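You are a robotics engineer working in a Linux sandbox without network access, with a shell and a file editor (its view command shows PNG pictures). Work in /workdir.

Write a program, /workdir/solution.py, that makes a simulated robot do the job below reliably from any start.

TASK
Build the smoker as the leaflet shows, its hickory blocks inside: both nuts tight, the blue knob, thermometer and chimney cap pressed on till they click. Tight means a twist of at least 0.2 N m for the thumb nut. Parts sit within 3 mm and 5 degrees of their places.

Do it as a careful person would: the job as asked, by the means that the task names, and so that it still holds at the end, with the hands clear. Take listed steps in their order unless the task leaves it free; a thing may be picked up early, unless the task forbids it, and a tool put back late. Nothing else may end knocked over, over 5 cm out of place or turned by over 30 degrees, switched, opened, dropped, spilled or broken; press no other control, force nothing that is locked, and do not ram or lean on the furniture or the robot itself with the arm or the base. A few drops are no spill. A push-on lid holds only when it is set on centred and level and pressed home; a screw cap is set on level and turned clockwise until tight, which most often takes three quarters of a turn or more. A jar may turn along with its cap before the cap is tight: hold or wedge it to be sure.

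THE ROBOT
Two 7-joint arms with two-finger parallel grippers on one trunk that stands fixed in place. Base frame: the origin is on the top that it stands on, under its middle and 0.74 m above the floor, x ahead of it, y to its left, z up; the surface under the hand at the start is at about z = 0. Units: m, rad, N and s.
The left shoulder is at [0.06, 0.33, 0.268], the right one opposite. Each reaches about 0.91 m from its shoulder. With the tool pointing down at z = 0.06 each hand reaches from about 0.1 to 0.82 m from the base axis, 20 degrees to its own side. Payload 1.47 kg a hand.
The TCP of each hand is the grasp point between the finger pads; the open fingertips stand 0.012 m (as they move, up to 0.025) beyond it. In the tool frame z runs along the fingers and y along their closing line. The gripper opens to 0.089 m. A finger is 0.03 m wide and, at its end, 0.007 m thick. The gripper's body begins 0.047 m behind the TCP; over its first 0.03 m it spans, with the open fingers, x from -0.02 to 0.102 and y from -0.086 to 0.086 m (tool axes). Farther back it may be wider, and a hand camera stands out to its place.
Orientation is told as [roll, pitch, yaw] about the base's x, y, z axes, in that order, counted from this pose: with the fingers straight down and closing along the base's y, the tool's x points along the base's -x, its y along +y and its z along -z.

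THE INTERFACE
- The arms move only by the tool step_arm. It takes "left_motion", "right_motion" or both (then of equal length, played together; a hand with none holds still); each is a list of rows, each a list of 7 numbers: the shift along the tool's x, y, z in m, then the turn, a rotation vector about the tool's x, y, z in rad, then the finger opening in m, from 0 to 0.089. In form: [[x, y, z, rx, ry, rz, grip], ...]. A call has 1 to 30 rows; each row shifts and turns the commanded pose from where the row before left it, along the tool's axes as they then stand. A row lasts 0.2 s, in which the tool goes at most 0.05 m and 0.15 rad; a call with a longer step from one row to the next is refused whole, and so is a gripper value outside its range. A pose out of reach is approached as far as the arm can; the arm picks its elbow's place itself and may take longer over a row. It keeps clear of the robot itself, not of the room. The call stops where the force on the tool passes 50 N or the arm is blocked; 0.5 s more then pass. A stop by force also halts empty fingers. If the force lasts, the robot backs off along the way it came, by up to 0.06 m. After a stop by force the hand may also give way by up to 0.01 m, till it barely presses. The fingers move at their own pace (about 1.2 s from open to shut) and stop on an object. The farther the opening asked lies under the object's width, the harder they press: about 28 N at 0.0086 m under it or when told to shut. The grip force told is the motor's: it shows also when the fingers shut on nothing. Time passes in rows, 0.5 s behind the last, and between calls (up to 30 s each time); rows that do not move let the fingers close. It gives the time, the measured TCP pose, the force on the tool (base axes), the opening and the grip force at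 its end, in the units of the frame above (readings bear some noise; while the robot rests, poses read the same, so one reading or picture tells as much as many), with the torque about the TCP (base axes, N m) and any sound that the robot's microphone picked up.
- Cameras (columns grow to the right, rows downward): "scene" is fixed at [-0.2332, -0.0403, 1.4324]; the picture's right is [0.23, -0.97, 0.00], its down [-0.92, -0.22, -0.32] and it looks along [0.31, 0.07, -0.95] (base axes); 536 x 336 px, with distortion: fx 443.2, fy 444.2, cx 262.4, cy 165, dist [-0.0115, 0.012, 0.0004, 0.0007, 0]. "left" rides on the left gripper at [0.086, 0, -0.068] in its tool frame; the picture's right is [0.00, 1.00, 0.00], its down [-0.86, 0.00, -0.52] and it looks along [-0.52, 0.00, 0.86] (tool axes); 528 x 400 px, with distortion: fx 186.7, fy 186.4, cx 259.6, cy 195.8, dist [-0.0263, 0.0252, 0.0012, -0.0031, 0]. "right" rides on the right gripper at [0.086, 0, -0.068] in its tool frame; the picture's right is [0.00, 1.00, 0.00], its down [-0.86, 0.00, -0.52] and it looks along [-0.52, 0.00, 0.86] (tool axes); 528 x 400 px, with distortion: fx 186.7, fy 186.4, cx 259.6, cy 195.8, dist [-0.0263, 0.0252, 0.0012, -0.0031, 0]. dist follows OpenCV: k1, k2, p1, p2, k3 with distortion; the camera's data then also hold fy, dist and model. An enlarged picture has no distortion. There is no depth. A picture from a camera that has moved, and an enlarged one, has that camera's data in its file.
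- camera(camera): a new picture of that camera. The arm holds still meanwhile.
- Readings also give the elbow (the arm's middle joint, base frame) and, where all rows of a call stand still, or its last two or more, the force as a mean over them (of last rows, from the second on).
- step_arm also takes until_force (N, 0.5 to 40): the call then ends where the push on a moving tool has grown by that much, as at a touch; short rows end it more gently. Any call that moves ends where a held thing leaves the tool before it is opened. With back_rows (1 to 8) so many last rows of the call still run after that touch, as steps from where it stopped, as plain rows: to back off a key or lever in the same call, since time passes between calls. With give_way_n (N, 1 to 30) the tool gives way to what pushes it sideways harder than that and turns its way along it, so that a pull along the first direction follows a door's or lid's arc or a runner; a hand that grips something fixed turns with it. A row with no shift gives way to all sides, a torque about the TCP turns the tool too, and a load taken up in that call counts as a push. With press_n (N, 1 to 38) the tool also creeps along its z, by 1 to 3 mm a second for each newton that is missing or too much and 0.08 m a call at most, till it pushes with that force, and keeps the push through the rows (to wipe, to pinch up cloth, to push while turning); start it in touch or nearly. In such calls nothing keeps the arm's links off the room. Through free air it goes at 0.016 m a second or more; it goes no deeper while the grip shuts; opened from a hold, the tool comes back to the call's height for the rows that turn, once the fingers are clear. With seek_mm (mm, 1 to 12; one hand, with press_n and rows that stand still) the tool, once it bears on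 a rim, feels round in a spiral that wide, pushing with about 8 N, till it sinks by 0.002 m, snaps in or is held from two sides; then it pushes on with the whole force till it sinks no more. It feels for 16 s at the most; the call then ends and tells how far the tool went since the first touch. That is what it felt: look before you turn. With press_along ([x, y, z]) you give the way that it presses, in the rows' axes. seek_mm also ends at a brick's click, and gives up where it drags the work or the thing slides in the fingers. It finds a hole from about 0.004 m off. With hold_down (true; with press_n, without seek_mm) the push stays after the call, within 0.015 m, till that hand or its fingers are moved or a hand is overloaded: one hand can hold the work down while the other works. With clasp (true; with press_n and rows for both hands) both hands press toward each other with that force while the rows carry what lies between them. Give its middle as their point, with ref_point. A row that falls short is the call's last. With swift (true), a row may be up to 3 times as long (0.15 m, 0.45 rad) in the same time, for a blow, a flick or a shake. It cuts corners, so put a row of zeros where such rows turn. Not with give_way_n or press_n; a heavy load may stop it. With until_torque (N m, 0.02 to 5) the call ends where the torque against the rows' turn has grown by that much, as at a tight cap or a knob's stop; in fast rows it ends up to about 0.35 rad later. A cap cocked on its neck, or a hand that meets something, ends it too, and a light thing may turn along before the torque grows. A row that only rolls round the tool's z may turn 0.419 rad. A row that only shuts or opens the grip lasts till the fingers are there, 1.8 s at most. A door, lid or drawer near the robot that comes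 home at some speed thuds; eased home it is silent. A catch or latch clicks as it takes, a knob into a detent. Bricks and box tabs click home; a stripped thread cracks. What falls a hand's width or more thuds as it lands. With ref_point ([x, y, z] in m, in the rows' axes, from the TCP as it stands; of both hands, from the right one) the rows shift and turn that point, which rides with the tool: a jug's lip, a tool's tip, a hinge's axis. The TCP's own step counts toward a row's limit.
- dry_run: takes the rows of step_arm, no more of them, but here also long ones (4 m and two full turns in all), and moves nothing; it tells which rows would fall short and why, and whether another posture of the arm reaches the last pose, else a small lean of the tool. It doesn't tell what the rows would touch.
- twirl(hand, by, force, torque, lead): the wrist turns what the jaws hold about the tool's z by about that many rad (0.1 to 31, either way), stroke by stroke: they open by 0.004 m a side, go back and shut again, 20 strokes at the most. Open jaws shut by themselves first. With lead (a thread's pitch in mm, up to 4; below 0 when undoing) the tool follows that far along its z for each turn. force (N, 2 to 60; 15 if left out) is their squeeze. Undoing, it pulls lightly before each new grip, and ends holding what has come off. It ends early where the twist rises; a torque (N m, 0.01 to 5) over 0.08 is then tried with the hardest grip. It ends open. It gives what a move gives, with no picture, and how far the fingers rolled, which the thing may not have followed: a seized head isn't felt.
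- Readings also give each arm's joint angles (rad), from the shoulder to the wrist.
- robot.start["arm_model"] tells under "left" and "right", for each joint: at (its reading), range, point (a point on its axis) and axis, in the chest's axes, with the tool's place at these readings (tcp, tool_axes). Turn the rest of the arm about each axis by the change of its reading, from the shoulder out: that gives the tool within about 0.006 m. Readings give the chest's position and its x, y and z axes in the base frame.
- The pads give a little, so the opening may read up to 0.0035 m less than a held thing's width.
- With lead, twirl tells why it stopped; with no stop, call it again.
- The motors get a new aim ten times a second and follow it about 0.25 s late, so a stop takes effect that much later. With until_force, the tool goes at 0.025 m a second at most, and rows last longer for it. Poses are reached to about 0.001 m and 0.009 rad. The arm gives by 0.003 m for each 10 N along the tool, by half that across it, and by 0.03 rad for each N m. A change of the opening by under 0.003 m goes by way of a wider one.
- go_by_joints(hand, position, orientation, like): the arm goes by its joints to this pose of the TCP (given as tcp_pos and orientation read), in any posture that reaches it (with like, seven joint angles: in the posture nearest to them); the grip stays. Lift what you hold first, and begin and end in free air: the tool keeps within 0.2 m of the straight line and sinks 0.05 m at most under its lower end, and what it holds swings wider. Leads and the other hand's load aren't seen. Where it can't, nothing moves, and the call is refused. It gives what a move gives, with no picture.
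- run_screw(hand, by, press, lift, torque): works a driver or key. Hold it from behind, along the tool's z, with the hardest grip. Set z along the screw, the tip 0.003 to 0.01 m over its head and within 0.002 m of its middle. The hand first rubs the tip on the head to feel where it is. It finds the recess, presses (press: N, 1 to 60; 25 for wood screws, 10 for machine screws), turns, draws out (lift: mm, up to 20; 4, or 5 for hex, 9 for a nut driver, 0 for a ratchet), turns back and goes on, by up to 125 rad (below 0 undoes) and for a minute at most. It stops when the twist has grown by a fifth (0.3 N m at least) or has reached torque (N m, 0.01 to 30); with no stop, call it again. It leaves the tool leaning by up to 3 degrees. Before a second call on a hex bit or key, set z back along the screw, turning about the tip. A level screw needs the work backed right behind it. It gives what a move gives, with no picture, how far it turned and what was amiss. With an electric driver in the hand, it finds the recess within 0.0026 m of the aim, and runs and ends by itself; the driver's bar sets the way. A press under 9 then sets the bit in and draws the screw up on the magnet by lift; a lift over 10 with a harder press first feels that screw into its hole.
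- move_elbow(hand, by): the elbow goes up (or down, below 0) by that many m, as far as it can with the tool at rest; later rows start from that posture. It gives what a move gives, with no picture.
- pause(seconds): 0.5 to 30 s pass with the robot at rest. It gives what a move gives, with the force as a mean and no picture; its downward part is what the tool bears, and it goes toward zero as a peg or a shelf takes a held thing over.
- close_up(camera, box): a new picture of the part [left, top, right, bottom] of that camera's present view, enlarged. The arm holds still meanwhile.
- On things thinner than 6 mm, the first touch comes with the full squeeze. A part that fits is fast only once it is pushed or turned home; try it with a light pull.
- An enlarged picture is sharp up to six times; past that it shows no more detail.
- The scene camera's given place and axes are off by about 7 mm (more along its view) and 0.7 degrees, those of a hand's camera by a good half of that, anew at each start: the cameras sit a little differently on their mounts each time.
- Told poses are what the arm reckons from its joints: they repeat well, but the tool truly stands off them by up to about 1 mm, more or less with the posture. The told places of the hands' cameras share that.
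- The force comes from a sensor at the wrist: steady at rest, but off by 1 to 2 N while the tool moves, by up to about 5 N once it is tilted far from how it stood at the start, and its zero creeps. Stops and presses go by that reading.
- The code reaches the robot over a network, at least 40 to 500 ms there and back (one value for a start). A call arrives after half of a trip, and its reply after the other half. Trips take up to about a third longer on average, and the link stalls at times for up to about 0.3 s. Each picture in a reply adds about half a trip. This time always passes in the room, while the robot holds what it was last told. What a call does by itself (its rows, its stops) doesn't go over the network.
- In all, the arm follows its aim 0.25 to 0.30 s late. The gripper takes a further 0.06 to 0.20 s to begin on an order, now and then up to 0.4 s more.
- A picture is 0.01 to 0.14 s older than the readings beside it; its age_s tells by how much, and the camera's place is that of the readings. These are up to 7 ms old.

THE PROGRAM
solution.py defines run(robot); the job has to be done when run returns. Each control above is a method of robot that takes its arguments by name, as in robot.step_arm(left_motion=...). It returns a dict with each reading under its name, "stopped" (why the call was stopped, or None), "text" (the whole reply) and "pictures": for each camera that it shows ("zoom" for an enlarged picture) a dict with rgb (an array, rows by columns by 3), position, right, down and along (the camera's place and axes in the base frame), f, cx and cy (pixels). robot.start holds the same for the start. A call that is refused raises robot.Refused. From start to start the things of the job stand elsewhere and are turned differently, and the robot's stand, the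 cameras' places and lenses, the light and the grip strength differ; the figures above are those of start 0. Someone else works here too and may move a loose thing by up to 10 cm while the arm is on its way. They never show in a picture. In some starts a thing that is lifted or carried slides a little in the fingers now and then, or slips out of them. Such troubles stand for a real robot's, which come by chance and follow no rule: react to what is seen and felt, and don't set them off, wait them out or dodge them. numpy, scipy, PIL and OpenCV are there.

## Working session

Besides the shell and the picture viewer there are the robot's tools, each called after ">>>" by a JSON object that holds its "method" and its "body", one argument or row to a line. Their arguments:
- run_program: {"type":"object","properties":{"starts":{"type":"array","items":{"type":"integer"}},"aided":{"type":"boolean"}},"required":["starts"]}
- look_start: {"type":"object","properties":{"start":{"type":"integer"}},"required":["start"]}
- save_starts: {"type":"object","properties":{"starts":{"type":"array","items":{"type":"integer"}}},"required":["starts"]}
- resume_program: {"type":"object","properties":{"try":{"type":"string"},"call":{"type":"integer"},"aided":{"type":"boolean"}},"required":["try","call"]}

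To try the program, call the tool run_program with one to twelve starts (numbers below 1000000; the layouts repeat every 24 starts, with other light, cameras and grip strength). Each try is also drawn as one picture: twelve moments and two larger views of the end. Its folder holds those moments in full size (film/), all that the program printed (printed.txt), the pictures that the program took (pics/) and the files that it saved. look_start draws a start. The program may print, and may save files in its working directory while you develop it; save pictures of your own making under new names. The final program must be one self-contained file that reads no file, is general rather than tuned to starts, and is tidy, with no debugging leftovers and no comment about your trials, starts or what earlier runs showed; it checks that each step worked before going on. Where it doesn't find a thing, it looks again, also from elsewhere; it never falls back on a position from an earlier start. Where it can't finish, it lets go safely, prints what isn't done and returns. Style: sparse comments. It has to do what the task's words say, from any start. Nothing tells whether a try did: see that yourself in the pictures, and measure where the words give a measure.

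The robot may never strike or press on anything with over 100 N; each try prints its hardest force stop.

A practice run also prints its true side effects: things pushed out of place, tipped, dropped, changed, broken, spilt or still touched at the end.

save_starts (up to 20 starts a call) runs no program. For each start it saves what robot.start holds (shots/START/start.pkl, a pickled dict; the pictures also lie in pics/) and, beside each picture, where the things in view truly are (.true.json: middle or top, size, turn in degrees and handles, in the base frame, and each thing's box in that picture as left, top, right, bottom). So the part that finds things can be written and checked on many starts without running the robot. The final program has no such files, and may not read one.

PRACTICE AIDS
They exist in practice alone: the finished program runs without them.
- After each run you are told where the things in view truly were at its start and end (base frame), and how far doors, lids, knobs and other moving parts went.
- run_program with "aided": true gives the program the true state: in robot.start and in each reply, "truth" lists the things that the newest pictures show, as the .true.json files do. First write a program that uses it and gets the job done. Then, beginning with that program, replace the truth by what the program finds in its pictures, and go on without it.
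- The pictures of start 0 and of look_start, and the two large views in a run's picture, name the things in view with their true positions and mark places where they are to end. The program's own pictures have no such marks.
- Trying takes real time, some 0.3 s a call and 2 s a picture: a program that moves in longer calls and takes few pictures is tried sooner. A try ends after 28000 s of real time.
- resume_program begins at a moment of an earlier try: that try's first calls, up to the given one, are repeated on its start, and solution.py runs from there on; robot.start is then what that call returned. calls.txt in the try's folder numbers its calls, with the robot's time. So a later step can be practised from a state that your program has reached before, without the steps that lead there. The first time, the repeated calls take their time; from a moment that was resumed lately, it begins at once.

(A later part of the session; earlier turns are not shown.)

```bash
cd /workdir && sed -n 1,275p src/h_job.py
```

```text
# ---------------------------------------------------------------- the job

# Camera stations: x, y towards the arm's own side, and the lean that turns the view forward.
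NEAR_STATIONS = [(0.5, 0.08, 0.26), (0.22, 0.08, 0), (0.38, 0.04, 0), (0.38, 0.24, 0), (0.5, 0.27, 0.26),
                 (0.5, 0.45, 0.26), (0.36, 0.45, 0)]
FAR_STATIONS = [(0.18, 0.62, 0), (0.36, 0.7, 0), (0.48, 0.8, 0.26), (0.5, 0.63, 0.26)]
TABLE_BOUNDS = np.array([[-0.07, -0.9], [0.7, 0.9]])
KIT_SPREAD = 0.55
FREE_SPREAD = 0.85
TALLEST = 0.08
TIGHT = 0.3
PITCH = 1.25


class Job:
    def __init__(self, robot):
        self.robot = robot
        self.arms = [Arm(robot, "right"), Arm(robot, "left")]
        self.table = Table(self.arms)

    def able_arms(self):
        return [arm for arm in self.arms if arm.calibrated] or self.arms

    # ---- moving about

    def way_up(self, arm, T, level):
        """The pose at this level that the tool reaches from T: straight up, or aslant if that has more room."""
        def hindrance(top):
            line, q = np.linspace(T, top, 4 + int(rise / 0.02))[1:], chain.solve(top)
            leeway = -1 if q is None else min(chain.off_other_arm(q) / 3, *map(chain.off_pillars, line))
            gap = self.table.gaps(np.vstack([apply(on, points) for on in line]), arm.load, 0.03).min()
            return max(1 - leeway / 0.012, 0) ** 2 + (1 - gap / 0.03) ** 3 + 5 * (gap < MM)

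        chain, points, rise = arm.chain, arm.bulk()[::3], max(level - T[2, 3], 0)
        away = T[:2, 3] - np.copysign(chain.shoulder[:2], [1, T[1, 3]])
        options = [(hindrance(raised(T, rise)) - 0.5, raised(T, rise))]
        if options[0][0] > 0:
            aslant = backed(T, rise / max(-T[2, 2], 0.4)), pose(*0.4 * rise * away / norm(away), rise) @ T
            options += [(hindrance(top), top) for top in aslant]
        return cheapest(options)[1]

    def crowding(self, arm, q, points):
        """From 0, where the arm has all the room it needs in this posture, to 1 and more where it has none."""
        chain, T = arm.chain, arm.chain.forward(q)[0]
        points = np.vstack([apply(T, points), chain.underside(q)])
        room = min(self.table.gaps(points, arm.load, 0.03).min(), 0.03 + self.table.over_hills(points).min() / 2,
                   0.015 + chain.off_pillars(T), 0.012 + chain.off_other_arm(q) / 3)
        return (1 - room / 0.03) ** 3

    def route(self, arm, goal):
        """The lowest way over everything: poses to go through by the joints, and the postures on the way."""
        chain, points = arm.chain, arm.bulk()[::3]
        best, lowest = (np.inf, None, None), max(min(arm.aim[2, 3], goal[2, 3]), TALLEST + points[:, 2].max())
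        for level in np.arange(min(lowest, 0.38), 0.39, 0.025):
            a, b = (self.way_up(arm, T, level) for T in (arm.aim, goal))
            poses = [a, chain.eased(a), chain.eased(b), b]
            postures = [chain.solve(T) for T in poses]
            if level <= arm.aim[2, 3] or (postures[0] is None and best[1] is None):
                postures[0] = arm.q
            for chosen in ((0, 3), (0, 1, 3), (0, 2, 3), (0, 1, 2, 3)):
                stops = [postures[k] for k in chosen]
                if any(q is None for q in stops):
                    continue
                path = np.vstack([np.linspace(p, q, 3 + int(norm(q - p) / 0.2)) for p, q in zip(stops, stops[1:])])
                crowding = sum(self.crowding(arm, q, points) for q in path)
                best = cheapest([best, (crowding + level + 0.07 * len(chosen), [poses[k] for k in chosen], path)])
                if crowding < 0.07:
                    break
            if best[0] < level + 0.165:
                break
        if best[1] is None:
            raise Trouble("a pose is out of reach")
        log_route(self, arm, best, points)  #D
        return best[1:]

    def make_way(self, idle, bones):
        def room(q):
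            return norm(idle.chain.bones(q)[:, None] - bones).min()

        if room(idle.q) > 0.22:
            return
        limit = max([0.5] + [idle.outward * thing.T[1, 3] + FREE_SPREAD for thing in self.table.smoker[:1]])
        rests = []
        for bearing in np.radians([0, 18, 36, 54, 72, 90]):
            for radius in (0.4, 0.35, 0.48):
                T = pose(*idle.chain.shoulder[:2], 0.32, idle.outward * bearing) @ pose(radius, yaw=PI) @ DOWN
                camera = apply(T, MOUNT[:3, 3])
                if camera[0] < 0.56 and idle.outward * camera[1] < limit:
                    rests.append((min(room(idle.chain.solve(T)), 0.27) - 0.01 * bearing, T))
        for gain, T in sorted(rests, key=lambda rest: -rest[0])[:3]:
            log("make way", idle.side, room(idle.q), gain, T[:3, 3])  #D
            if gain <= room(idle.q) or self.reaches(idle, T, ask=False):
                return

    def travel(self, arm, goal, ask=True):
        arm.setbacks.append(goal)
        poses, path = self.route(arm, goal)
        if poses[0][2, 3] > arm.aim[2, 3] + MM:
            self.rise(arm, poses[0])
        if ask:
            self.make_way(self.arms[arm is self.arms[0]], np.vstack([arm.chain.bones(q) for q in path[1:]]))
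        for T in poses[1:]:
            self.went(arm, arm.hop(T))
        if goal[2, 3] < arm.aim[2, 3] - MM:
            self.went(arm, arm.glide(goal))
        arm.setbacks.pop()

    def rise(self, arm, T, pace=0.025):
        self.went(arm, arm.glide(T, pace) or arm.stopped == SHORT and arm.T[2, 3] > T[2, 3] - 0.02)

    def reaches(self, arm, goal, ask=True):
        try:
            self.travel(arm, goal, ask)
        except Trouble:
            log("not reached", arm.side, goal[:3, 3], arm.stopped)  #D
            return False
        return True

    def went(self, arm, arrived=True):
        if arm.load and not arm.holds():
            raise Trouble(f"the {arm.load.kind.name} slipped out of the fingers")
        if not arrived:
            arm.setbacks.append(arm.T)
            raise Trouble(f"the {arm.side} arm was stopped: {arm.stopped}")

    def over(self, arm, goal):
        """The tool's pose with the load over its goal, and both clear of everything."""
        T, points = raised(goal @ inv(arm.hold), 0.025), arm.bulk()
        for _ in range(30):
            if self.table.gaps(apply(T, points), arm.load, 0.02).min() >= 0.02:
                break
            T = raised(T, 5 * MM)
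        return T

    # ---- finding the parts

    def glance(self, arm, stations, height=0.38):
        views = []
        for x, y, lean in stations:
            T = pose(x, y * arm.outward, height, PI) @ twist([0, 0, 0, 0, lean, 0]) @ DOWN @ pose(*-MOUNT[:3, 3])
            if arm.chain.off_pillars(T) > 0.01 and self.reaches(arm, T):
                views.append(arm.view([108, 0, 412, 230], self.table.fixtures))
        return views

    def by_the_kit(self, arm, stations):
        middle = [thing.T[1, 3] for thing in self.table.smoker[:1]]
        return [s for s in stations if any(abs(s[1] * arm.outward - y) < KIT_SPREAD for y in middle)]

    def search(self, views, kinds, bounds=TABLE_BOUNDS):
        chart = Chart(views, *bounds)
        sightings = [sighting for kind in kinds for sighting in chart.sightings(kind)]
        self.table.map_out(views)
        self.table.enter(sightings)
        self.table.map_out([])
        log_search(self, sightings)  #D

    def calibrate(self, arm, survey):
        """Finds how the arm's camera truly sits, from pictures of a large part taken all round."""
        shoulder = arm.chain.shoulder[:2]
        for thing in sorted(self.table.smoker + self.table.loose, key=lambda thing: (
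                abs(norm(thing.T[:2, 3] - shoulder) - 0.4) + 0.1 * (thing.kind is not FIREBOX))):
            bearing = np.arctan2(*(thing.T[:2, 3] - shoulder)[::-1])
            views, points = [], apply(thing.T, thing.shape.points)
            for turn, aside, z in ((-2.3, 0.06, 0.22), (-0.8, -0.03, 0.13), (0.8, 0.06, 0.22), (2.3, -0.03, 0.13)):
                if self.reaches(arm, pose(*thing.T[:2, 3], z, bearing + turn + PI) @ pose(0, aside) @ DOWN):
                    views.append(arm.view_of(points, self.table.fixtures, 15 * MM))
            if len(views) < 3:
                continue
            distant = [view for view in survey if view.shows(points).mean() > 0.8]
            correction, T, borne = max(
                (calibrate(thing.shape, T, views + distant, inv(MOUNT) @ pose(z=z * MM) @ MOUNT)
                 for T in both_ways(thing.kind, thing.T) for z in range(-12, 13, 4)),
                key=lambda trial: trial[2][:len(views)].sum())
            log("calibration", arm.side, thing.kind.name, untwist(correction) / MM, untwist(T) / MM, borne[:len(views)])  #D
            if borne[:len(views)].mean() > 0.56 and borne[:len(views)].min() > 0.45:
                arm.correct_camera(correction)
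                thing.T = arm.shift @ T
                for view in survey:
                    view.T = arm.shift @ view.T @ correction
                return

    def explore(self):
        views = {}
        for arm in self.arms:
            views[arm] = self.glance(arm, NEAR_STATIONS)
            arm.wood = wood_tone(views[arm])
            for view in views[arm]:
                view.wood = arm.wood
        self.search(sum(views.values(), []), [FIREBOX, BODY, LID, DRIP_PAN, WOOD_PAN])
        for arm in self.arms:
            views[arm] += self.glance(arm, self.by_the_kit(arm, FAR_STATIONS))
            self.calibrate(arm, views[arm])
        self.table.loose, self.table.smoker = [], []
        self.search(sum(views.values(), []), KIT)
        log_explored(self, sum(views.values(), []))  #D
        for aside in (0.06, -0.05):
            if self.table.missing():
                self.search_anew(aside)
        if not self.table.smoker:
            raise Trouble("no firebox was found")

    def search_anew(self, aside, fallen=None):
        views = []
        for arm in self.arms:
            stations = [(x - aside / 2, y - abs(aside), lean) for x, y, lean in NEAR_STATIONS] + FAR_STATIONS
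            views += self.glance(arm, self.by_the_kit(arm, stations) or stations[:3], 0.35)
        log_views(views)  #D
        self.search(views, [kind for kind in KIT if kind is not fallen])
        if fallen:
            self.search_fallen(fallen, views, TABLE_BOUNDS)

    def views_around(self, T):
        """Pictures of the table around a place, first by the arm that is better placed."""
        x, y = T[:2, 3]
        for arm in sorted(self.arms, key=lambda arm: abs(norm(T[:2, 3] - arm.chain.shoulder[:2]) - 0.3)):
            stations = [(min(x + dx, 0.5), (y + dy) * arm.outward, 0.26 * (x + dx > 0.5))
                        for dx, dy in ((0.14, -0.07), (0.04, 0), (0.14, 0.07))]
            views = self.glance(arm, self.by_the_kit(arm, stations), 0.35)
            log_views(views)  #D
            yield views

    def search_near(self, thing, fell):
        """Looks for a loose part around the place where it was last."""
        kinds = {other.kind for other in [thing, *self.table.loose] if apart(other.T, thing.T) < 0.25}
        bounds = np.clip(thing.T[:2, 3] + [[-0.25], [0.25]], *TABLE_BOUNDS)
        for views in self.views_around(thing.T):
            self.search(views, [kind for kind in KIT if kind in kinds and not (fell and kind is thing.kind)], bounds)
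            if thing.kind not in self.table.missing() or self.search_fallen(thing.kind, views, bounds):
                return

    def search_fallen(self, kind, views, bounds):
        guesses = self.table.fallen(kind, views, *bounds)
        for _ in range(3):
            near = [guess for guess in guesses if norm(guess.middle() - guesses[0].middle()) < 0.025]
            if near and self.look_closely(near[0], [guess.T for guess in near[:8]], views):
                self.table.loose.append(near[0])
                return True
            guesses = [guess for guess in guesses if guess not in near]
        return False

    def look_closely(self, thing, guesses, distant=()):
        """Tries these poses of a part against pictures from three sides; tells whether one of them holds."""
        kind, shape, thing.T, views = thing.kind, thing.shape, guesses[0], []
        arm, stations = viewpoints(self.table, self.able_arms(), thing)
        points, blinds = apply(thing.T, shape.points), self.table.fixtures + self.table.solids(thing)
        for _ in range(5):
            if stations and len(views) < 3 and self.reaches(arm, stations[0]):
                views.append(arm.view_of(points, blinds, 15 * MM))
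            stations = [T for T in stations if apart(T @ MOUNT, stations[0] @ MOUNT) > 0.11]
        views, about = views or distant, pose(*thing.middle())
        guesses = guesses + [about @ pose(yaw=PI) @ inv(about) @ T for T in guesses if abs(T[2, 2]) < 0.5]
        fits = [settle(shape, slide(shape, T, views, 7 * MM, 0.2), views, ASKEW, blurs=blurs)
                for T in guesses for blurs in (BLURS, (4, 2, *BLURS))]
        T = max(fits, key=lambda T: evidence(shape, T, views) * (1 if tilt_of(T) < 0.6 else 0.9))
        on_table = abs(T[2, 3]) + tilt_of(T) * kind.radius < 3 * MM
        log_close(thing, fits, T, views)  #D
        thing.T = levelled(T, 0) if on_table else T
        borne = borne_out(shape, T, views)
        return borne.sum() / max(np.count_nonzero(borne), 1) - 0.3 * off_hue(kind, T, views) > 0.52

    def search_smoker(self):
        """Looks for the whole smoker around the place where it was last."""
        top = [part for part in self.table.smoker if part.kind in (FIREBOX, BODY, LID)][-1]
        whole = self.table.whole(top)
        for views in self.views_around(top.T):
            found = Chart(views, top.T[:2, 3] - 0.25, top.T[:2, 3] + 0.25, top.T[2, 3]).candidates(top.kind, 4)
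            found = [T @ pose(yaw=PI * (T[:2, 0] @ top.T[:2, 0] < 0)) for _, T in found]
            found = [settle(whole, slide(whole, T, views, 5 * MM, 0.03), views, LYING) for T in found]
            T = max(found, key=lambda T: support(whole, T, views))
            log("smoker search", untwist(inv(top.T) @ T) / MM, support(whole, T, views), support(top.shape, T, views))  #D
            if support(top.shape, T, views) > 0.42:
                return self.table.move_smoker(T @ inv(top.T))
```

```bash
cd /workdir && sed -n 385,600p src/h_job.py
```

```text
    def insert(self, arm, goal, step):
        """Lowers the load into its seat, feeling for the way in if it bears on a rim; tells whether it is in."""
        seat, last = goal, np.inf
        for _ in range(3):
            blocked = self.lower(arm, goal) > step.caught
            if blocked or step.kind.large:
                self.measure_load(arm, blocked)
            T = arm.load_pose()
            if "snap" in arm.heard or step.holds(T, seat):
                return True
            if T[2, 3] > last - 1.5 * MM or tilt_of(T) * step.kind.radius > 5 * MM or apart(T, goal) > 2.5 * MM:
                break
            last = T[2, 3]
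            if step.kind.large:
                arm.jiggle()
            else:
                arm.seek()
            log("seek", untwist(inv(goal) @ arm.load_pose()) / MM, arm.force, said(arm))  #D
            self.went(arm)
            goal = at_height(arm.aim @ arm.hold, goal[2, 3])
        return False

    def click(self, arm, goal):
        for force in (8, 16, 26):
            if "snap" not in arm.heard:
                self.lower(arm, at_height(arm.aim @ arm.hold, goal[2, 3]), force, (3 + force / 3) * MM, 5 * MM)
        arm.glide(at_height(arm.aim, (goal @ inv(arm.hold))[2, 3]))
        return "snap" in arm.heard

    def tighten(self, arm):
        """Runs the nut down its stud and tells whether it is tight; one that jams or spins is turned off again."""
        centred = levelled(arm.load_pose(), arm.load_pose()[2, 3]) @ arm.carry.tool @ pose(0, -arm.hold[1, 3])
        if norm(untwist(inv(centred) @ arm.T) * [1, 1, 0.5, 0.04, 0.04, 0]) > 1.5 * MM:
            log("recentre", untwist(inv(centred) @ arm.T) / MM)  #D
            arm.fingers(arm.carry.opening)
            arm.glide(centred)
        for rounds in range(1, 6):
            arm.twirl(15, torque=TIGHT, lead=PITCH)
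            log("twirl", arm.T[:3, 3] / MM, arm.force, said(arm))  #D
            if "torque asked for" in arm.text:
                break
        if 1 < rounds < 5:
            return True
        for _ in range(min(rounds, 3)):
            arm.twirl(-15, lead=-PITCH)
        arm.fingers(0)
        self.went(arm)
        return False

    def fasten(self, arm, goal, step):
        if step.fastening == "click":
            return self.click(arm, goal)
        return step.fastening != "thread" or self.tighten(arm)

    def let_go(self, arm):
        thing, arm.load = arm.load, None
        thing.T = arm.load_pose()
        # Opened wide, the fingers can wedge between the bars of a grate.
        wide = 0 if thing.kind is GRATE else arm.carry.widen(self.table, thing, thing.T)
        arm.fingers(max(wide, arm.width + 3.3 * MM))

    def release(self, arm):
        self.let_go(arm)
        arm.glide(raised(arm.aim, 0.07))

    def fit(self, carry, thing, base, step):
        """Takes the part, seats it, and makes it fast or looks whether it lies right."""
        arm, place = carry.arm, inv(base.T) @ carry.target
        earlier = [self.inspect(carry, base)] if thing.kind.large else []
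        self.pick(carry, thing)
        arm.setbacks.append(carry.target @ carry.tool)
        for attempt in range(3):
            self.hover(arm, base.T @ place)
            self.measure_smoker(arm, base, earlier if attempt < 2 else [])
            if attempt == 0: base.T = base.T @ pose(*OPT.get('off', (0, 0)))  #D
            goal, arm.heard = base.T @ place, ""
            above = self.over(arm, goal)
            if norm(untwist(inv(above) @ goal @ carry.tool)[3:]) > 0.35:
                break
            self.went(arm, arm.glide(above))
            drop_hook(self, arm, True)  #D
            if self.insert(arm, goal, step) and self.fasten(arm, goal, step):
                self.release(arm)
                if step.fastening:
                    return
                thing.T = levelled(thing.T, goal[2, 3])
                T, borne, _ = self.measure(arm, thing, 3 * MM)
                if borne > 0.5 and apart(T, thing.T) < 3.5 * MM:
                    return
                raise Trouble(f"the {thing.kind.name} may not lie right")
            self.went(arm, arm.glide(at_height(arm.aim, above[2, 3]), pace=0.01))
        raise Trouble(f"the {thing.kind.name} does not go into its place")

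    def relay(self, carry, thing):
        arm, goal = carry.arm, carry.target
        self.pick(carry, thing)
        self.hover(arm, goal)
        self.went(arm, arm.glide(self.over(arm, goal)))
        self.went(arm, self.lower(arm, goal) < 7 * MM)
        self.release(arm)
        thing.T = goal

    def unload(self, arm):
        """Frees the hand; what it still holds goes back to where it was taken."""
        if arm.load and arm.holds():
            tool = arm.carry.source @ arm.carry.tool
            if apart(tool, arm.aim) > 3 * MM and not self.reaches(arm, raised(tool, 0.06)):
                tool = at_height(arm.aim, tool[2, 3])
            if arm.holds():
                arm.glide(tool, until_force=5)
        if arm.load:
            self.let_go(arm)
        else:
            arm.fingers(max(arm.carry.opening, arm.width + 5 * MM))
        if self.table.gaps(apply(arm.T, arm.bulk())).min() < 0.02:
            arm.glide(backed(arm.aim, 0.05))

    def recover(self, thing, seat, step, fell):
        """Finds a part again; tells whether it lies in its seat and needs no more."""
        self.table.loose.remove(thing)
        last = thing.T
        if fell and apart(last, seat) < 0.03:
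            if self.look_closely(thing, [levelled(last, seat[2, 3] + rise * MM) for rise in (0, 6, 12, 20)]):
                self.table.loose.append(thing)
                return step.holds(thing.T, seat) and not step.fastening
        self.search_near(Thing(thing.kind, last), fell)
        return False

    def next_part(self, kind, base):
        for aside in (0.03, -0.05, 0.06):
            if not any(thing.kind is kind for thing in self.table.loose):
                self.search_anew(aside, kind)
        things = [thing for thing in self.table.loose if thing.kind is kind]
        if not things:
            raise Trouble(f"no {kind.name} was found")
        return min(things, key=lambda thing: apart(thing.T, base.T) - thing.tipped())

    def attempt(self, thing, base, step):
        """Moves the part on, to its seat if that can be done; tells whether it is fitted."""
        carry, direct = plan(self.table, self.able_arms(), thing, base.T @ step.seat, step.fastening == "thread")
        if not carry:
            print(f"no hand can get at the {thing.kind.name} as it seems to lie")
            return self.recover(thing, base.T @ step.seat, step, True)
        log_plan(self, thing, carry, direct)  #D
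        arm, fell = carry.arm, thing.tipped()
        arm.carry, arm.hold = carry, None
        try:
            if direct:
                self.fit(carry, thing, base, step)
                return True
            self.relay(carry, thing)
            if not fell:
                return False
        except OutOfReach as trouble:
            print(trouble)
            log("TROUBLE", trouble, said(arm), arm.T[:3, 3] / MM)  #D
            return False
        except Trouble as trouble:
            print(trouble)
            log("TROUBLE", trouble, said(arm), arm.T[:3, 3] / MM)  #D
            fell = fell or arm.hold is not None or len(arm.setbacks) > 1
            self.unload(arm)
            if isinstance(trouble, SmokerMoved):
                self.search_smoker()
        return self.recover(thing, base.T @ step.seat, step, fell)

    def mount(self, step):
        base = next(thing for thing in self.table.smoker if thing.kind is step.base)
        for arm in self.arms:
            arm.setbacks.clear()
        for _ in range(14):
            thing = self.next_part(step.kind, base)
            if self.attempt(thing, base, step):
                thing.T = base.T @ step.seat
                self.table.loose.remove(thing)
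                self.table.smoker.append(thing)
                return
        raise Trouble(f"the {step.kind.name} could not be fitted")

    def withdraw(self):
        for arm in self.arms:
            if arm.load:
                self.unload(arm)
            if arm.aim[2, 3] < 0.3:
                arm.glide(at_height(arm.aim, 0.3))


def run(robot):
    job = Job(robot)
    job = start_hook(job)  #D
    try:
        job.explore()
        for step in STEPS[len(job.table.smoker) - 1:]:
            step_hook(job)  #D
            job.mount(step)
        print("The smoker is built.")
        log("BUILT")  #D
    except (Trouble, robot.Refused) as trouble:
        left = STEPS[max(len(job.table.smoker) - 1, 0):]
        print(f"Stopped: {trouble}. Not fitted: {', '.join(step.kind.name for step in left)}.")
        log("GAVE UP", trouble)  #D
    job.withdraw()
```

```bash
cd /workdir && cat src/e_find.py src/c_parts.py
```

```text
# ---------------------------------------------------------------- searching the table

LYING = level_moves(3 * MM, 0.1)
ASKEW = np.diag([3 * MM, 3 * MM, 2 * MM, 0.05, 0.05, 0.1])
BLURS = (1, 0.5, 0.25, 0.15)
# A thin-walled shape fits nearly as well a wall's thickness aside.
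WALL_ASIDE = [pose(*step) for step in 3.5 * MM * np.r_[np.eye(2), -np.eye(2)]]


class Chart:
    """A grid of 1 mm cells over a part of the table (rows along x), onto which pictures are laid."""

    def __init__(self, views, low, high, floor=0.0, vacant=None, known=()):
        self.views, self.low, self.floor, self.vacant = views, np.array(low), floor, vacant
        self.masks = {view: view.unexplained(known) for view in views}
        self.size = (np.ceil((np.array(high) - low) / MM / 6) * 6).astype(int)
        self.maps = {}

    def laid(self, view, z):
        """The view's tones on the plane at this height, the cells they cover, and how much each counts."""
        coarse = self.low + (np.moveaxis(np.indices(self.size // 6), 0, -1) * 6 + 2.5) * MM
        points = np.dstack([coarse, np.full(coarse.shape[:2], z)]).reshape(-1, 3)
        weight = view.shows(points) * ((view.T[2, 3] - z) / norm(points - view.T[:3, 3])) ** 4
        weight = cv2.erode(weight.reshape(coarse.shape[:2]).astype(np.float32), np.ones((3, 3)))
        column, row, wide, tall = 6 * np.array(cv2.boundingRect(np.uint8(weight > 0)))
        if not wide:
            return None
        K = np.array([[view.f[0], 0, view.centre[0]], [0, view.f[1], view.centre[1]], [0, 0, 1]])
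        plane = np.array([[0, MM, self.low[0] + row * MM], [MM, 0, self.low[1] + column * MM], [0, 0, z], [0, 0, 1]])
        soft = cv2.GaussianBlur(view.tone, (0, 0), max(0.01, 0.4 * (view.f[0] * MM / abs(view.T[2, 3] - z) - 1)))
        tones, mask = (cv2.warpPerspective(picture, K @ inv(view.T)[:3] @ plane, (int(wide), int(tall)), None,
                                           cv2.INTER_LINEAR | cv2.WARP_INVERSE_MAP, cv2.BORDER_REPLICATE)
                       for picture in (soft, self.masks[view]))
        cells = np.s_[row:row + tall, column:column + wide]
        return tones, mask, cells, cv2.resize(weight, None, fx=6, fy=6)[cells]

    def edges(self, z):
        """Edge strength and (doubled) direction at this height, as complex numbers."""
        if z not in self.maps:
            total, count = np.zeros(self.size, np.complex64), np.full(self.size, 0.02, np.float32)
            for tones, mask, cells, weight in filter(None, (self.laid(view, z) for view in self.views)):
                gx, gy = (cv2.Scharr(tones, -1, *order, scale=1 / 32) for order in ((0, 1), (1, 0)))
                ones = np.ones((1, 3), np.float32)
                double = cv2.transform(gx * gx - gy * gy, ones) + 2j * cv2.transform(gx * gy, ones)
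                total[cells] += mask * weight * double / (abs(double) + 0.025 ** 2)
                count[cells] += weight
            self.maps[z] = total / count
        return self.maps[z]

    def candidates(self, kind, number, rest=UPRIGHT):
        """The poses at which the kind's outline fits best."""
        cell = 3 if kind.radius > 0.09 else 2 if kind.radius > 0.04 else 1
        points, tangents = kind.outline(rest)
        radius, bearings = norm(points[:, :2]).max(), np.arctan2(tangents[:, 1], tangents[:, 0])
        edges = self.edges(round(self.floor + points[:, 2].mean(), 3))
        edges = edges.reshape(len(edges) // cell, cell, -1, cell).mean((1, 3))
        size = [fft.next_fast_len(n + int(radius / MM / cell)) for n in edges.shape]
        spectrum = ndimage.fourier_gaussian(fft.fft2(edges, size), 0.5)
        sweep = 2 * PI if abs(rest[2, 2]) < 0.99 else min(kind.period, PI)
        best, turns = np.full(edges.shape, -1, np.float32), np.zeros(edges.shape)
        for yaw in np.linspace(0, sweep, 1 + int(sweep * radius / MM / cell / 1.5), endpoint=False):
            spots = np.rint(-apply(pose(yaw=yaw), points)[:, :2] / MM / cell).astype(int)
            stencil = np.zeros(size, np.complex64)
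            np.add.at(stencil, tuple(spots.T), -np.exp(-2j * (bearings + yaw)) / len(points))
            score = fft.ifft2(fft.fft2(stencil) * spectrum).real[:len(edges), :edges.shape[1]]
            turns[score > best] = yaw
            best = np.maximum(best, score)
        peaks = best == ndimage.maximum_filter(best, 9)
        places = np.insert(self.low + ((np.argwhere(peaks) + 0.5) * cell - 0.5) * MM, 2, self.floor, axis=1)
        scores, turns = best[peaks] * (self.vacant(places) if self.vacant else 1), turns[peaks]
        return [(scores[k], pose(*places[k], turns[k]) @ rest) for k in np.argsort(-scores)[:number] if scores[k] > 0]

    def sightings(self, kind, rest=UPRIGHT):
        """Things of this kind that may be there, each with a score."""
        found = []
        for score, T in self.candidates(kind, 40 if kind in (BLOCK, BAR) else 10, rest):
            views = [view for view in self.views if view.shows(apply(T, kind.face)).mean() > 0.6]
            views = sorted(views, key=lambda view: apart(view.T, T))[:4]
            if views and (doubt := off_colour(kind, T, views)) < 0.6:
                T = right_way_round(kind, T, views)
                found.append((score + support(kind.shape, T, views) - doubt, Thing(kind, T)))
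        return found


class Thing:
    def __init__(self, kind, T):
        self.kind, self.shape, self.T = kind, kind.shape, T

    def middle(self):
        return apply(self.T, self.kind.middle)

    def tipped(self):
        return tilt_of(self.T) > 0.6

    def covers(self, other):
        points = apply(inv(self.T) @ other.T, 0.85 * other.shape.points)
        return (self.shape.heights(points[:, :2]) > 0).any()

    def meets(self, other):
        near = apart(self.T, other.T) < self.kind.radius + other.kind.radius
        return near and (self.covers(other) or other.covers(self))


def both_ways(kind, T):
    return [T, T @ pose(yaw=PI)] if kind.period > PI else [T]


def right_way_round(kind, T, views):
    fits = [settle(kind.shape, turned, views, LYING, blurs=(1.2, 0.6)) for turned in both_ways(kind, T)]
    return max(fits, key=lambda fit: support(kind.shape, fit, views, blur=0.7 * MM))


def slipped(thing, pads, views):
    """The best fit among the poses that a part can take by sliding down and swinging between the pads."""
    def play(T, down, aside, swing):
        axis = pads[:3, 1]
        return [[0, 0, down, 0, 0, 0], [aside * axis[1], -aside * axis[0], 0, 0, 0, 0],
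                swing * np.r_[np.cross(axis, (T - pads)[:3, 3]), axis]]

    shape, fits = thing.shape, [thing.T]
    for drop in np.arange(0.004, min(shape.top(), 0.04), 0.014):
        for swing in (0, -0.4, 0.4):
            T = raised(pads @ twist([0, 0, 0, 0, swing, 0]) @ inv(pads) @ thing.T, -drop)
            T = scan(shape, T, views, play(T, 10 * MM, 2.5 * MM, 0.22))
            fits.append(scan(shape, T, views, play(T, 3 * MM, MM, 0.06)))
    fits = [settle(shape, T, views, play(T, MM, 0.1 * MM, 0.03)) for T in fits]
    return max(fits, key=lambda T: evidence(shape, T, views) * (1 - 0.4 * norm(untwist(inv(thing.T) @ T)[3:])))


def wood_tone(views):
    tones = np.vstack([view.tone[::8, ::8].reshape(-1, 3) for view in views])
    wood = np.median(tones[tones[:, 2] >= np.median(tones[:, 2])], 0)
    for _ in range(5):
        wood = np.median(tones[np.argsort(norm((tones - wood)[:, 1:]))[:len(tones) // 3]], 0)
    return wood


def off_hue(kind, T, views):
    core = apply(T, (kind.face if kind.large else kind.middle + 0.5 * (kind.shape.points - kind.middle)))
    hues = [view.tones(view.project(core[seen])[0][None])[0] - view.wood
            for view in views if (seen := view.shows(core)).any()]
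    if not hues:
        return np.inf
    hue = np.median(np.vstack(hues), 0)[1:]
    mirrored = norm(hue) + 0.08 if kind is PIPE else np.inf
    return 0.1 * (min(norm(hue - kind.colour[1:]), mirrored) / (0.08 + 0.2 * norm(kind.colour[1:]))) ** 2


def off_colour(kind, T, views):
    """How unlike this kind of part the colours at that place are; on the bare table, also those around it."""
    if tilt_of(T) > 0.1 or T[2, 3] > 1.5 * MM:
        return off_hue(kind, T, views)
    turn, radius = np.arange(48) * 2.4, kind.radius + np.linspace(8, 30, 48) * MM
    around = np.c_[radius * np.cos(turn), radius * np.sin(turn), 0 * turn]
    colours = []
    for view in views:
        spots = [points[view.shows(points, [(kind.shape, T)])] for points in (apply(T, kind.face), apply(T, around))]
        if len(spots[0]) > 1 and len(spots[1]) > 4:
            face, ground = (view.tones(view.project(points)[0][None])[0] - view.wood for points in spots)
            ground = np.median(ground[np.argsort(norm(ground[:, 1:]))[:len(ground) // 2]], 0)
            colours.append(np.r_[np.median(face, 0) - ground - kind.colour, ground[1:]])
    hue = 0.08 + 0.2 * norm(kind.colour[1:])
    weight = 0.04 if kind.large else 0.1
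    return weight * norm(np.median(colours, 0) / [0.25, hue, hue, 0.12, 0.12]) ** 2 if colours else np.inf


# ---------------------------------------------------------------- the kit

def firebox_shape():
    s = Shape().tray(179.6, 124.7, 2.7, 10, 47).walls(176, 122, 7, 10, 40).solid(176, 121, 0, 14.3)
    s.walls(134.6, 64.5, 3.5, 14, 20).rect(134.6, 64.5, 20)
    return s.box(40, 43, 10, 20.3, y=-84).barrel(8, 20, 30, y=-88).barrel(6, 30, 32.5, y=-88).ring(6, 32.5, y=-88)


def pan_shape():
    s = Shape(3).tray(124, 54, 2.8, 0, 18).solid(124, 54, 0, 4)
    for x in (-30.3, 0, 30.3):
        s.solid(2.5, 50, 0, 14, x).line([x - 1.25, -24, 14], [x - 1.25, 24, 14])
        s.line([x + 1.25, -24, 14], [x + 1.25, 24, 14])
    return s


def body_shape():
    s = Shape().tray(172, 116.8, 2.9, 0, 70)
    for side in (-1, 1):
        s.solid(166, 8, 46, 50, y=side * 51.5).line([-83, side * 47.5, 50], [83, side * 47.5, 50])
        s.solid(12, 111, 15, 18.5, x=side * 77).line([side * 71, -28, 18.5], [side * 71, 28, 18.5])
    return s


def grate_shape():
    s = Shape(3).tray(80, 108, 4, 0, 4).box(4, 31, 4, 24)
    for x in np.arange(-2, 3) * 12.1:
        s.solid(3, 100, 0.5, 2, x).line([x - 1.6, -50, 2], [x - 1.6, 50, 2]).line([x + 1.6, -50, 2], [x + 1.6, 50, 2])
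    return s


def lid_shape():
    s = Shape(3).box(180.3, 125.1, 0, 18)
    for x in (-35, 35):
        s.barrel(8, 18, 62, x).barrel(6, 62, 65, x).ring(8, 18, x).ring(6, 65, x)
    s.barrel(21, 18, 29, 64, 36).barrel(17, 29, 33.3, 64, 36).ring(21, 18, 64, 36).ring(14.8, 33.3, 64, 36)
    return s.barrel(8, 18, 25, -60, -36).barrel(6, 25, 27, -60, -36).ring(8, 18, -60, -36)


class Grip:
    """A way to hold a part (mm): its width there, how low the fingertips may come on it, and the hand's place."""

    def __init__(self, width, floor, yaw=0.0, x=0, y=0, cost=0.0):
        self.width, self.cost = width * MM, cost
        self.T = pose(yaw=yaw) @ pose(x * MM, y * MM, floor * MM)

    def tool(self, lean):
        """The tool's pose on the part, leaning about the closing line; far over, the fingers' low corners grip."""
        rise = 15 * MM * abs(np.sin(lean))
        beyond = (rise - 5 * MM) / np.tan(lean) if rise > 5 * MM else 0
        return self.T @ twist([-beyond, 0, rise, 0, lean, 0]) @ DOWN @ pose(z=-tip_depth(self.width))


class Kind:
    """A kind of part.

    period: the turn that maps it onto itself, 0 if it is round; level: the height of its outline;
    colour: the tones of its top less those of the table.
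    """

    def __init__(self, name, count, period, level, colour, shape, *grips):
        self.name, self.count, self.period, self.level = name, count, period, level * MM
        self.colour, self.shape, self.grips = np.array(colour), shape, grips
        self.radius = norm(shape.points[:, :2]).max()
        self.large = self.radius > 0.05
        self.turns = [pose(yaw=yaw) for yaw in np.arange(0, 2 * PI - 0.01, period or PI / 12)]
        grid = np.mgrid[-0.8:0.8:9j, -0.8:0.8:9j].reshape(2, -1).T * shape.points[:, :2].max(0)
        grid = np.vstack([grid, shape.boxes.mean(1)[:, :2]])
        tops = shape.heights(grid)
        self.face = np.c_[grid, tops][tops > 0]
        self.middle = np.array([0, 0, shape.top() / 2])
        shape.round = not period

    def rests(self):
        """The poses in which the part can come to lie; only upright for those that the hands cannot turn over."""
        rests, skin = [UPRIGHT], self.shape.skin()
        for axis in np.eye(3)[:0 if self.radius > 0.03 else 1 if self.shape.round else 2]:
            poses = [twist([0, 0, 0, *axis * angle]) @ pose(*-self.middle) for angle in np.linspace(0, PI, 91)]
            heights = np.array([-apply(T, skin)[:, 2].min() for T in poses])
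            stable = np.flatnonzero(heights == ndimage.minimum_filter1d(heights, 5))
            rests += [raised(poses[k], heights[k]) for k in stable if k and (k < 90 or self not in (BLOCK, SPACER))]
        return rests

    def outline(self, rest):
        """The edges by which the part is sought from above, and their directions."""
        points, tangents = self.shape.points, self.shape.tangents
        chosen = (abs(points[:, 2] - self.level) < 1.5 * MM) & (tangents[:, 2] == 0)
        if rest is not UPRIGHT:
            points, tangents = self.shape.edges_from(apply(inv(rest), [0, 0, 1]))
            level = np.flatnonzero(abs(tangents @ rest[2, :3]) < 0.8)
            _, spread = np.unique(np.rint(apply(rest, points[level])[:, :2] / (3 * MM)), axis=0, return_index=True)
            chosen = level[spread]
        return apply(rest, points[chosen]), tangents[chosen] @ rest[:3, :3].T


FIREBOX = Kind("firebox", 1, 2 * PI, 47, (-0.52, -0.22, -0.34), firebox_shape())
BODY = Kind("body", 1, PI, 70, (-0.22, 0.48, -0.03), body_shape(),
            Grip(3, 28, PI / 2, y=-84.5), Grip(3, 28, -PI / 2, y=84.5),
            Grip(3, 57.5, 0, y=57, cost=6), Grip(3, 57.5, PI, y=-57, cost=6))
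LID = Kind("lid", 1, 2 * PI, 18, (-0.38, 0.74, 0.06), lid_shape(), Grip(78, 22, PI / 2), Grip(78, 22, -PI / 2))
DRIP_PAN = Kind("drip pan", 1, PI, 18, (0.19, -0.21, -0.36),
                Shape(3).tray(162, 56, 2.8, 0, 18).solid(162, 56, 0, 3.8).box(39, 3.6, 3.8, 29), Grip(3.6, 8))
WOOD_PAN = Kind("wood pan", 1, PI, 18, (0.02, -0.24, -0.41), pan_shape(),
                Grip(54, 8), Grip(54, 8, x=40, cost=5), Grip(54, 8, x=-40, cost=5), Grip(2.8, 6, PI / 2, cost=10))
GRATE = Kind("grate", 2, PI, 3, (0.11, -0.18, -0.29), grate_shape(), Grip(4, 7, PI / 2))
BAR = Kind("bar", 1, PI, 12, (-0.2, 0.13, 0.08),
           Shape(2).box(95.8, 21.6, 0, 12).ring(9.7, 12, -35).ring(9.7, 12, 35),
           Grip(22, 2.5), Grip(22, 2, x=30, cost=8), Grip(22, 2, x=-30, cost=8))
PIPE = Kind("pipe", 1, 0, 55, (-0.17, -0.14, -0.26),
            Shape(2).drum(29, 4, 55).ring(22.4, 55).drum(36, 0, 4), Grip(29, 28), Grip(29, 14, x=10, cost=6))
THERMOMETER = Kind("thermometer", 1, 0, 20, (0.54, -0.23, -0.35),
                   Shape(2).drum(37.3, 9, 20.6).barrel(26, 0, 9).ring(26, 0).ring(8.6, 0),
                   Grip(38, 6), Grip(38, 2.5, x=5, cost=6))
CAP = Kind("cap", 1, 0, 21, (-0.5, -0.25, -0.4),
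           Shape(2).drum(42, 19.3, 21.3).drum(32, 7, 19.3).barrel(21, 2, 7).solid(8, 8, 21, 30),
           Grip(42, 10), Grip(42, 2.5, x=7, cost=6))
KNOB = Kind("knob", 1, 0, 20, (-0.17, -0.65, -1.05),
            Shape(2).barrel(25.6, 0, 18).barrel(22, 18, 19.7).ring(25.6, 0).ring(24.4, 19.6).ring(8.6, 0),
            Grip(26, 4))
NUT = Kind("nut", 2, 0, 15, (-0.54, -0.22, -0.39),
           Shape(2).drum(26.4, 4, 15).ring(8.6, 15).barrel(18, 0, 4).ring(18, 0).ring(8.6, 0), Grip(26.3, 3.5))
SPACER = Kind("spacer", 2, 0, 20, (0.11, -0.19, -0.33),
              Shape(2).drum(18, 0, 20.3).ring(9, 20.3).ring(9, 0), Grip(18, 4))
BLOCK = Kind("block", 4, PI, 27, (-0.02, 0.06, 0.06), Shape(2).box(24, 43.4, 1, 27),
             Grip(44, 16.5), Grip(24, 16.5, PI / 2),
             *(Grip(width, floor, yaw, side * x, cost=5) for side in (-1, 1) for width, floor, yaw, x in (
                 (44, 7, 0, 12), (24, 10, PI / 2, 15), (49.5, 12, 0.5, 4), (49.5, 12, -0.5, 4))))
KIT = [FIREBOX, BODY, LID, DRIP_PAN, WOOD_PAN, GRATE, BAR, PIPE, THERMOMETER, CAP, KNOB, NUT, SPACER, BLOCK]


class Step:
    """A step of the leaflet: a part, the part that it goes on, its seat there (mm) and how it is made fast.

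    caught: a part that comes to rest lower than this over its seat has found its way in.
    """

    def __init__(self, kind, base, x, y, z, fastening=None, caught=2.8):
        self.kind, self.base, self.seat = kind, base, pose(x * MM, y * MM, z * MM)
        self.fastening, self.caught = fastening, caught * MM

    def holds(self, T, seat):
        """Whether a part at this pose is down in its seat, which then keeps it in place."""
        turn = abs(wrap(yaw_of(T) - yaw_of(seat), self.kind.period)) if self.kind.period else 0
        height = T[2, 3] - seat[2, 3] + 0.5 * tilt_of(T) * self.kind.radius
        return -5 * MM < height < self.caught and apart(T, seat) < 10 * MM and max(turn, tilt_of(T)) < 0.15


STEPS = [
    Step(KNOB, FIREBOX, 0, -88, 20, "click", 7.5),
    Step(WOOD_PAN, FIREBOX, 0, 0, 14),
    *(Step(BLOCK, WOOD_PAN, x, 0, 4) for x in (-45.4, -15.15, 15.15, 45.4)),
    Step(BODY, FIREBOX, 0, 0, 40),
    Step(DRIP_PAN, BODY, 0, 0, 18.5),
    *(Step(GRATE, BODY, x, 0, 50) for x in (-42.25, 42.25)),
    Step(LID, BODY, 0, 0, 63.5),
    *(Step(SPACER, LID, x, 0, 18) for x in (-35, 35)),
    Step(BAR, LID, 0, 0, 38),
    *(Step(NUT, LID, x, 0, 50, "thread", 10.5) for x in (-35, 35)),
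    Step(THERMOMETER, LID, -60, -36, 18, "click", 6.2),
    Step(PIPE, LID, 64, 36, 18),
    Step(CAP, PIPE, 0, 0, 48, "click", 5.5),
]
```

```bash
cd /workdir && ls; ls runs 2>/dev/null | tail -15; cat dev/lg; dev/lg 031_start136 10 10 | cut -c1-220
```

```text
dev
lst.py
pics
runs
shots
solution.py
src
start0
t.py
030_start138
030_start141
030_start143
031_start120
031_start122
031_start125
031_start127
031_start128
031_start129
031_start130
031_start131
031_start132
031_start134
031_start136
031_start139
#!/bin/bash
# lg run from to [width]
sed -n "/STEP $2\$/,/STEP $3\$/p" /workdir/runs/$1/log.txt | cut -d']' -f2- | sed 's/  */ /g; s/stopped in row [0-9]* (\(left\|right\) hand)//' | sed "s/'head pan[^']*',* *//" | cut -c1-${4:-150} | grep -v 'make way'
 STEP 10
 PLAN lid [0.208, 0.323] left lean -20 w 0.078 direct 1.034 0.538
 fit066_smoker_body [0.42 0.18 0. 0. 0. 0.1 ] sup 0.63 0.675 [ 316.6 23.7 -1642. ]
 fit067_measure_lid [-0.6 -1.6 0. 0. 0. -2.8] sup 0.455 col 0.006
 gripped 78.0 [0. 0.4 1.4]
 fit068_load_lid [ -1.6 -1.4 0.5 0. 0. -12.7] sup 0.43 y -1.873
 fit069_load_lid [ 0. -1.5 -4.7 -83.6 -1.3 0.2] sup 0.36 y -1.873
 fit070_smoker_body [-0.49 0.31 0. 0. 0. -1.94] sup 0.516 0.552 [ 316.9 24.2 -1643.9]
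 touch 5 [-0.1 -0.1 2.4 -2. 1.8 2.6] [ 0.7 0.4 -2.3] [': F']
 SLID [ 0. -0.9 0.6 -62.7 -1. 0.2] 39.375 -14.68 25.764
 fit071_load_lid [ 0. -0.9 0.6 -62.7 -1. 0.2] sup 0.373 y -1.876
 fit072_load_lid [ -0. 3. -0.4 -25.4 -0.4 0.1] sup 0.404 y -1.876
 fit073_smoker_body [ 0.34 -0.16 0. 0. 0. 1.83] sup 0.585 0.628 [ 316.7 23.8 -1642.1]
 touch 5 [-0.5 0.1 2.7 -1.7 1. -0.7] [ 0.8 0.4 -2.6] [': F']
 SLID [ 0.1 -5.6 -9.5 -227. -3.5 0.6] 39.375 -18.739 19.894
 fit074_load_lid [ 0.1 -5.6 -9.5 -227. -3.5 0.6] sup 0.359 y -1.838
 SLID [ -0.1 5.3 10.6 175.6 2.7 -0.5] 39.375 2.375 25.918
 fit075_load_lid [ -0.1 5.3 10.6 175.6 2.7 -0.5] sup 0.376 y -1.881
 fit076_smoker_body [-0.2 -0.1 0. 0. 0. -2. ] sup 0.678 0.789 [ 316.6 24. -1644.1]
 touch 5 [-0.4 -1.1 -0.8 -1.1 2. -2.7] [ 0.9 0.3 -2.4] [': F']
 fit077_load_lid [ 0. -0.9 0.9 -10.3 -0.2 0. ] sup 0.352 y -1.881
 fit078_measure_lid [ 1.2 0.2 0. 0. 0. 12.7] sup 0.577 col 0.001
 STEP 11
 PLAN spacer [0.114, -0.017] left lean 0 w 0.018 direct 0.063 2.183
 fit079_measure_spacer [ 0.87 -1.74 0. 0. 0. 0. ] sup 0.71 col 0.284
 gripped 17.9 [0.6 0.1 0.4]
 fit080_load_spacer [ 0.42 -0.68 -0. 0. 0. -0. ] sup 0.831 y -0.521
 fit081_load_spacer [ 0.1 -0. 0.1 -0. -13. 0. ] sup 0.857 y -0.521
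 fit082_smoker_lid [ 1.3 -0.5 0. 0. 0. 10.4] sup 0.58 0.58 [ 316.1 22.8 -1633.8]
 touch 5 [ 0.07 -0.11 0.3 -2. 0. 0. ] [0.8 0.1 0.5] [': F']
 fit083_measure_spacer [-0.28 -0.18 0. 0. 0. 0. ] sup 0.806 col 0.005
 STEP 12
 PLAN spacer [0.378, 0.39] left lean 0 w 0.018 direct 0.097 2.186
 fit084_measure_spacer [-1.54 -0.5 0. 0. 0. 0. ] sup 0.763 col 0.601
 gripped 16.4 [1.2 0. 0.2]
 fit085_load_spacer [-0.15 -0. 0. -0. -0. 0. ] sup 0.845 y -0.423
 fit086_load_spacer [ -0.2 0. 0.4 0. -18.5 0. ] sup 0.904 y -0.423
 fit087_smoker_lid [-0.2 0.5 0. 0. 0. -2.4] sup 0.533 0.542 [ 316.6 23. -1636.2]
 touch 5 [ 0.4 0.5 0.1 1. -1. 2.4] [0.8 0.4 0.6] [': F']
 fit088_measure_spacer [-0.4 0.15 0. 0. 0. 0. ] sup 0.791 col 0.002
 STEP 13
 PLAN bar [0.064, -0.163] left lean -10 w 0.022 direct 4.989 0.084
 route gap/hills/pillar/other left [ 2.1 167.2 75.2 32. ] 1.218 3
 fit089_measure_bar [-1.5 0.1 0. 0. 0. -7.5] sup 0.763 col 0.012
 gripped 22.1 [1.4 0.1 0.3]
 fit090_load_bar [ 0.39 -0.61 0.07 0. -0. -1.13] sup 0.714 y -0.638
 route gap/hills/pillar/other left [ 11.5 219. 59.4 22.2] 0.661 2
 fit091_load_bar [-2.3 0. 1.6 0. 6.6 -0. ] sup 0.709 y -0.638
 fit092_smoker_lid [-0.9 -0.19 0. 0. 0. 0.36] sup 0.543 0.561 [ 316.5 23.9 -1635.8]
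 touch 5 [ 0.1 -0.5 12.8 -0. -1. -1.8] [0.5 0.3 0.2] [': F']
 fit093_load_bar [-2.3 0. 1.7 0. 5.9 -0. ] sup 0.711 y -0.638
 seek [ 1.5 -1.2 -0. -6.8 5.1 -19. ] [0.1 0.7 0.7] ['the left tool went since the first touch: [0.0001, 0.0021, -0.001]', ': it sank and bears again, 
 touch 5 [-0.1 -0.01 -0.05 0. 0. 0. ] [0.2 0.4 1. ] [': F']
 fit094_measure_bar [0.1 0.6 0. 0. 0. 7.9] sup 0.616 col 0.006
 STEP 14
 PLAN nut [0.357, 0.232] right lean 0 w 0.026 direct 0.004 1.28
 fit095_measure_nut [1.3 2.9 0. 0. 0. 0. ] sup 0.784 col 0.025
 gripped 24.7 [ 0.1 -0.1 0. ]
 fit096_load_nut [-0.13 0.53 0. -0. -0. -0. ] sup 0.774 y 0.093
 fit097_load_nut [ 0.06 -0. -0.02 -0. -1.2 0. ] sup 0.838 y 0.093
 fit098_smoker_lid [ 0.5 0.6 0. 0. 0. -6.1] sup 0.61 0.662 [ 317. 23.4 -1641.9]
 touch 5 [ 0.1 -0.1 7.6 0. 2. 1.5] [ 0.2 -0.3 0.3] [': F']
 twirl [319.8 57.9 186.9] [ 0.3 -0.3 -0.3] ['fingers rolled: 14.992', 'strokes: 6']
 twirl [318.1 58.3 186.4] [ 0.5 -0.4 0. ] ['fingers rolled: 14.992', 'strokes: 6']
 twirl [318.1 57.9 185.1] [ 0.3 -0.6 -0.4] ['fingers rolled: 7.714', 'strokes: 5', 'stopped: the twist at the wrist rose to the torque asked for']
 STEP 15
 PLAN nut [0.111, 0.22] left lean -20 w 0.026 RELAY 1.713 0.009
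 fit099_measure_nut [-0.8 -0.07 0. 0. 0. 0. ] sup 0.779 col 0.027
 gripped 26.5 [ 0.6 -0.4 0.7]
 fit100_load_nut [ 1. -0.59 0.37 -0. -0. 0. ] sup 0.682 y -0.161
 fit101_load_nut [ -0.4 0. 0.3 0. -22. -0. ] sup 0.75 y -0.161
 touch 5 [-0.3 -0.5 -0.4 -0. 4. 2. ] [ 0.9 -0.5 1.3] [': F']
 PLAN nut [0.393, -0.117] left lean 0 w 0.026 direct 0.785 1.386
 fit102_measure_nut [-1.02 1.24 0. 0. 0. 0. ] sup 0.799 col 0.004
 gripped 26.5 [ 1.3 -0.2 0.9]
 fit103_load_nut [ 0.36 -0.23 -0. 0. -0. -0. ] sup 0.812 y -0.502
 fit104_load_nut [ 0.1 0. -0. 0. -8.3 0. ] sup 0.84 y -0.502
 fit105_smoker_lid [-1.5 -1.9 0. 0. 0. 10.9] sup 0.569 0.637 [ 315.2 25. -1631. ]
 touch 5 [-0.8 -0. 8.1 3. 1. 0.2] [ 1.3 -0.2 1.1] [': F']
 twirl [312.2 -11.1 188.8] [ 1.5 -0.1 0.5] ['fingers rolled: 14.992', 'strokes: 7']
 twirl [311.8 -10.4 185. ] [ 1.6 -0.5 0.7] ['fingers rolled: 14.992', 'strokes: 6']
 twirl [312.2 -11.3 183.3] [ 1.9 -0.4 0.6] ['fingers rolled: 8.029', 'strokes: 5', 'stopped: the twist at the wrist rose to the torque asked for']
 STEP 16
 PLAN thermometer [0.278, -0.176] left lean 0 w 0.038 direct 0.012 1.066
 fit106_measure_thermometer [0.97 0. 0. 0. 0. 0. ] sup 0.798 col 0.015
 gripped 37.7 [ 2. -0.3 0.8]
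 fit107_load_thermometer [-0.35 -0.05 0. -0. 0. -0. ] sup 0.749 y -0.466
 fit108_load_thermometer [ 2.4 -0. -1.6 -0.1 -50.9 -0. ] sup 0.772 y -0.466
 fit109_smoker_lid [ 0.7 -0.9 0. 0. 0. -7. ] sup 0.551 0.663 [ 314.3 24.4 -1637.9]
 touch 5 [ 0.1 -0.2 6.2 -0. -4. -3.1] [ 2.7 0.3 -1.1] [': F']
 seek [-1.5 0.9 1.6 7. 2. -5.1] [1.6 0.3 0.9] ['the left tool went since the first touch: [0.0006, 0.0002, -0.003]', 'heard: snap', ': it sank and bea
 touch 5 [ 0.06 0.01 1.3 -0. -2. 0.01] [ 1.9 -0.2 0.5] [': F']
 STEP 17
 PLAN pipe [0.441, 0.155] left lean 0 w 0.029 direct 0.017 0.036
 fit110_measure_pipe [-0.06 1.11 0. 0. 0. 0. ] sup 0.746 col 0.041
 gripped 28.3 [ 1.7 -0.5 0.6]
 fit111_load_pipe [ 0.17 -0.11 -0. -0. 0. 0. ] sup 0.697 y -0.511
 fit112_load_pipe [-0.4 0. 0.6 -0. -2.7 0. ] sup 0.813 y -0.511
 fit113_smoker_lid [ 0.3 0.8 0. 0. 0. -8. ] sup 0.493 0.493 [ 315.1 24.1 -1645.9]
 touch 5 [-0.69 0.04 0.3 -0.01 -2. 0.73] [ 1.6 -0.6 1. ] [': F']
 fit114_measure_pipe [ 0.11 -0.04 0. 0. 0. 0. ] sup 0.77 col 0.019
 STEP 18
 PLAN cap [0.262, 0.18] right lean 0 w 0.042 direct 0.015 0.181
 fit115_measure_cap [1.4 2.5 0. 0. 0. 0. ] sup 0.894 col 0.008
 gripped 41.6 [-0.3 -0.8 0.7]
 fit116_load_cap [ 0.32 -0.01 -0. -0. -0.01 0. ] sup 0.78 y 0.1
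 fit117_load_cap [ 0.5 0. -0.3 0. -10.1 0. ] sup 0.824 y 0.1
 fit118_smoker_pipe [ 2.4 1.4 0. 0. 0. 10.1] sup 0.697 0.697 [ 347.5 -44.9 -1635.8]
 touch 5 [-1. 0. 1.7 3. -0. -1.2] [-0.2 -1.1 1.2] [': F']
 touch 8 [-0.3 -0.1 1.1 3. -2. -1.2] [-0.2 -0.7 -0.5] ['heard: snap', ': F']
 BUILT
```

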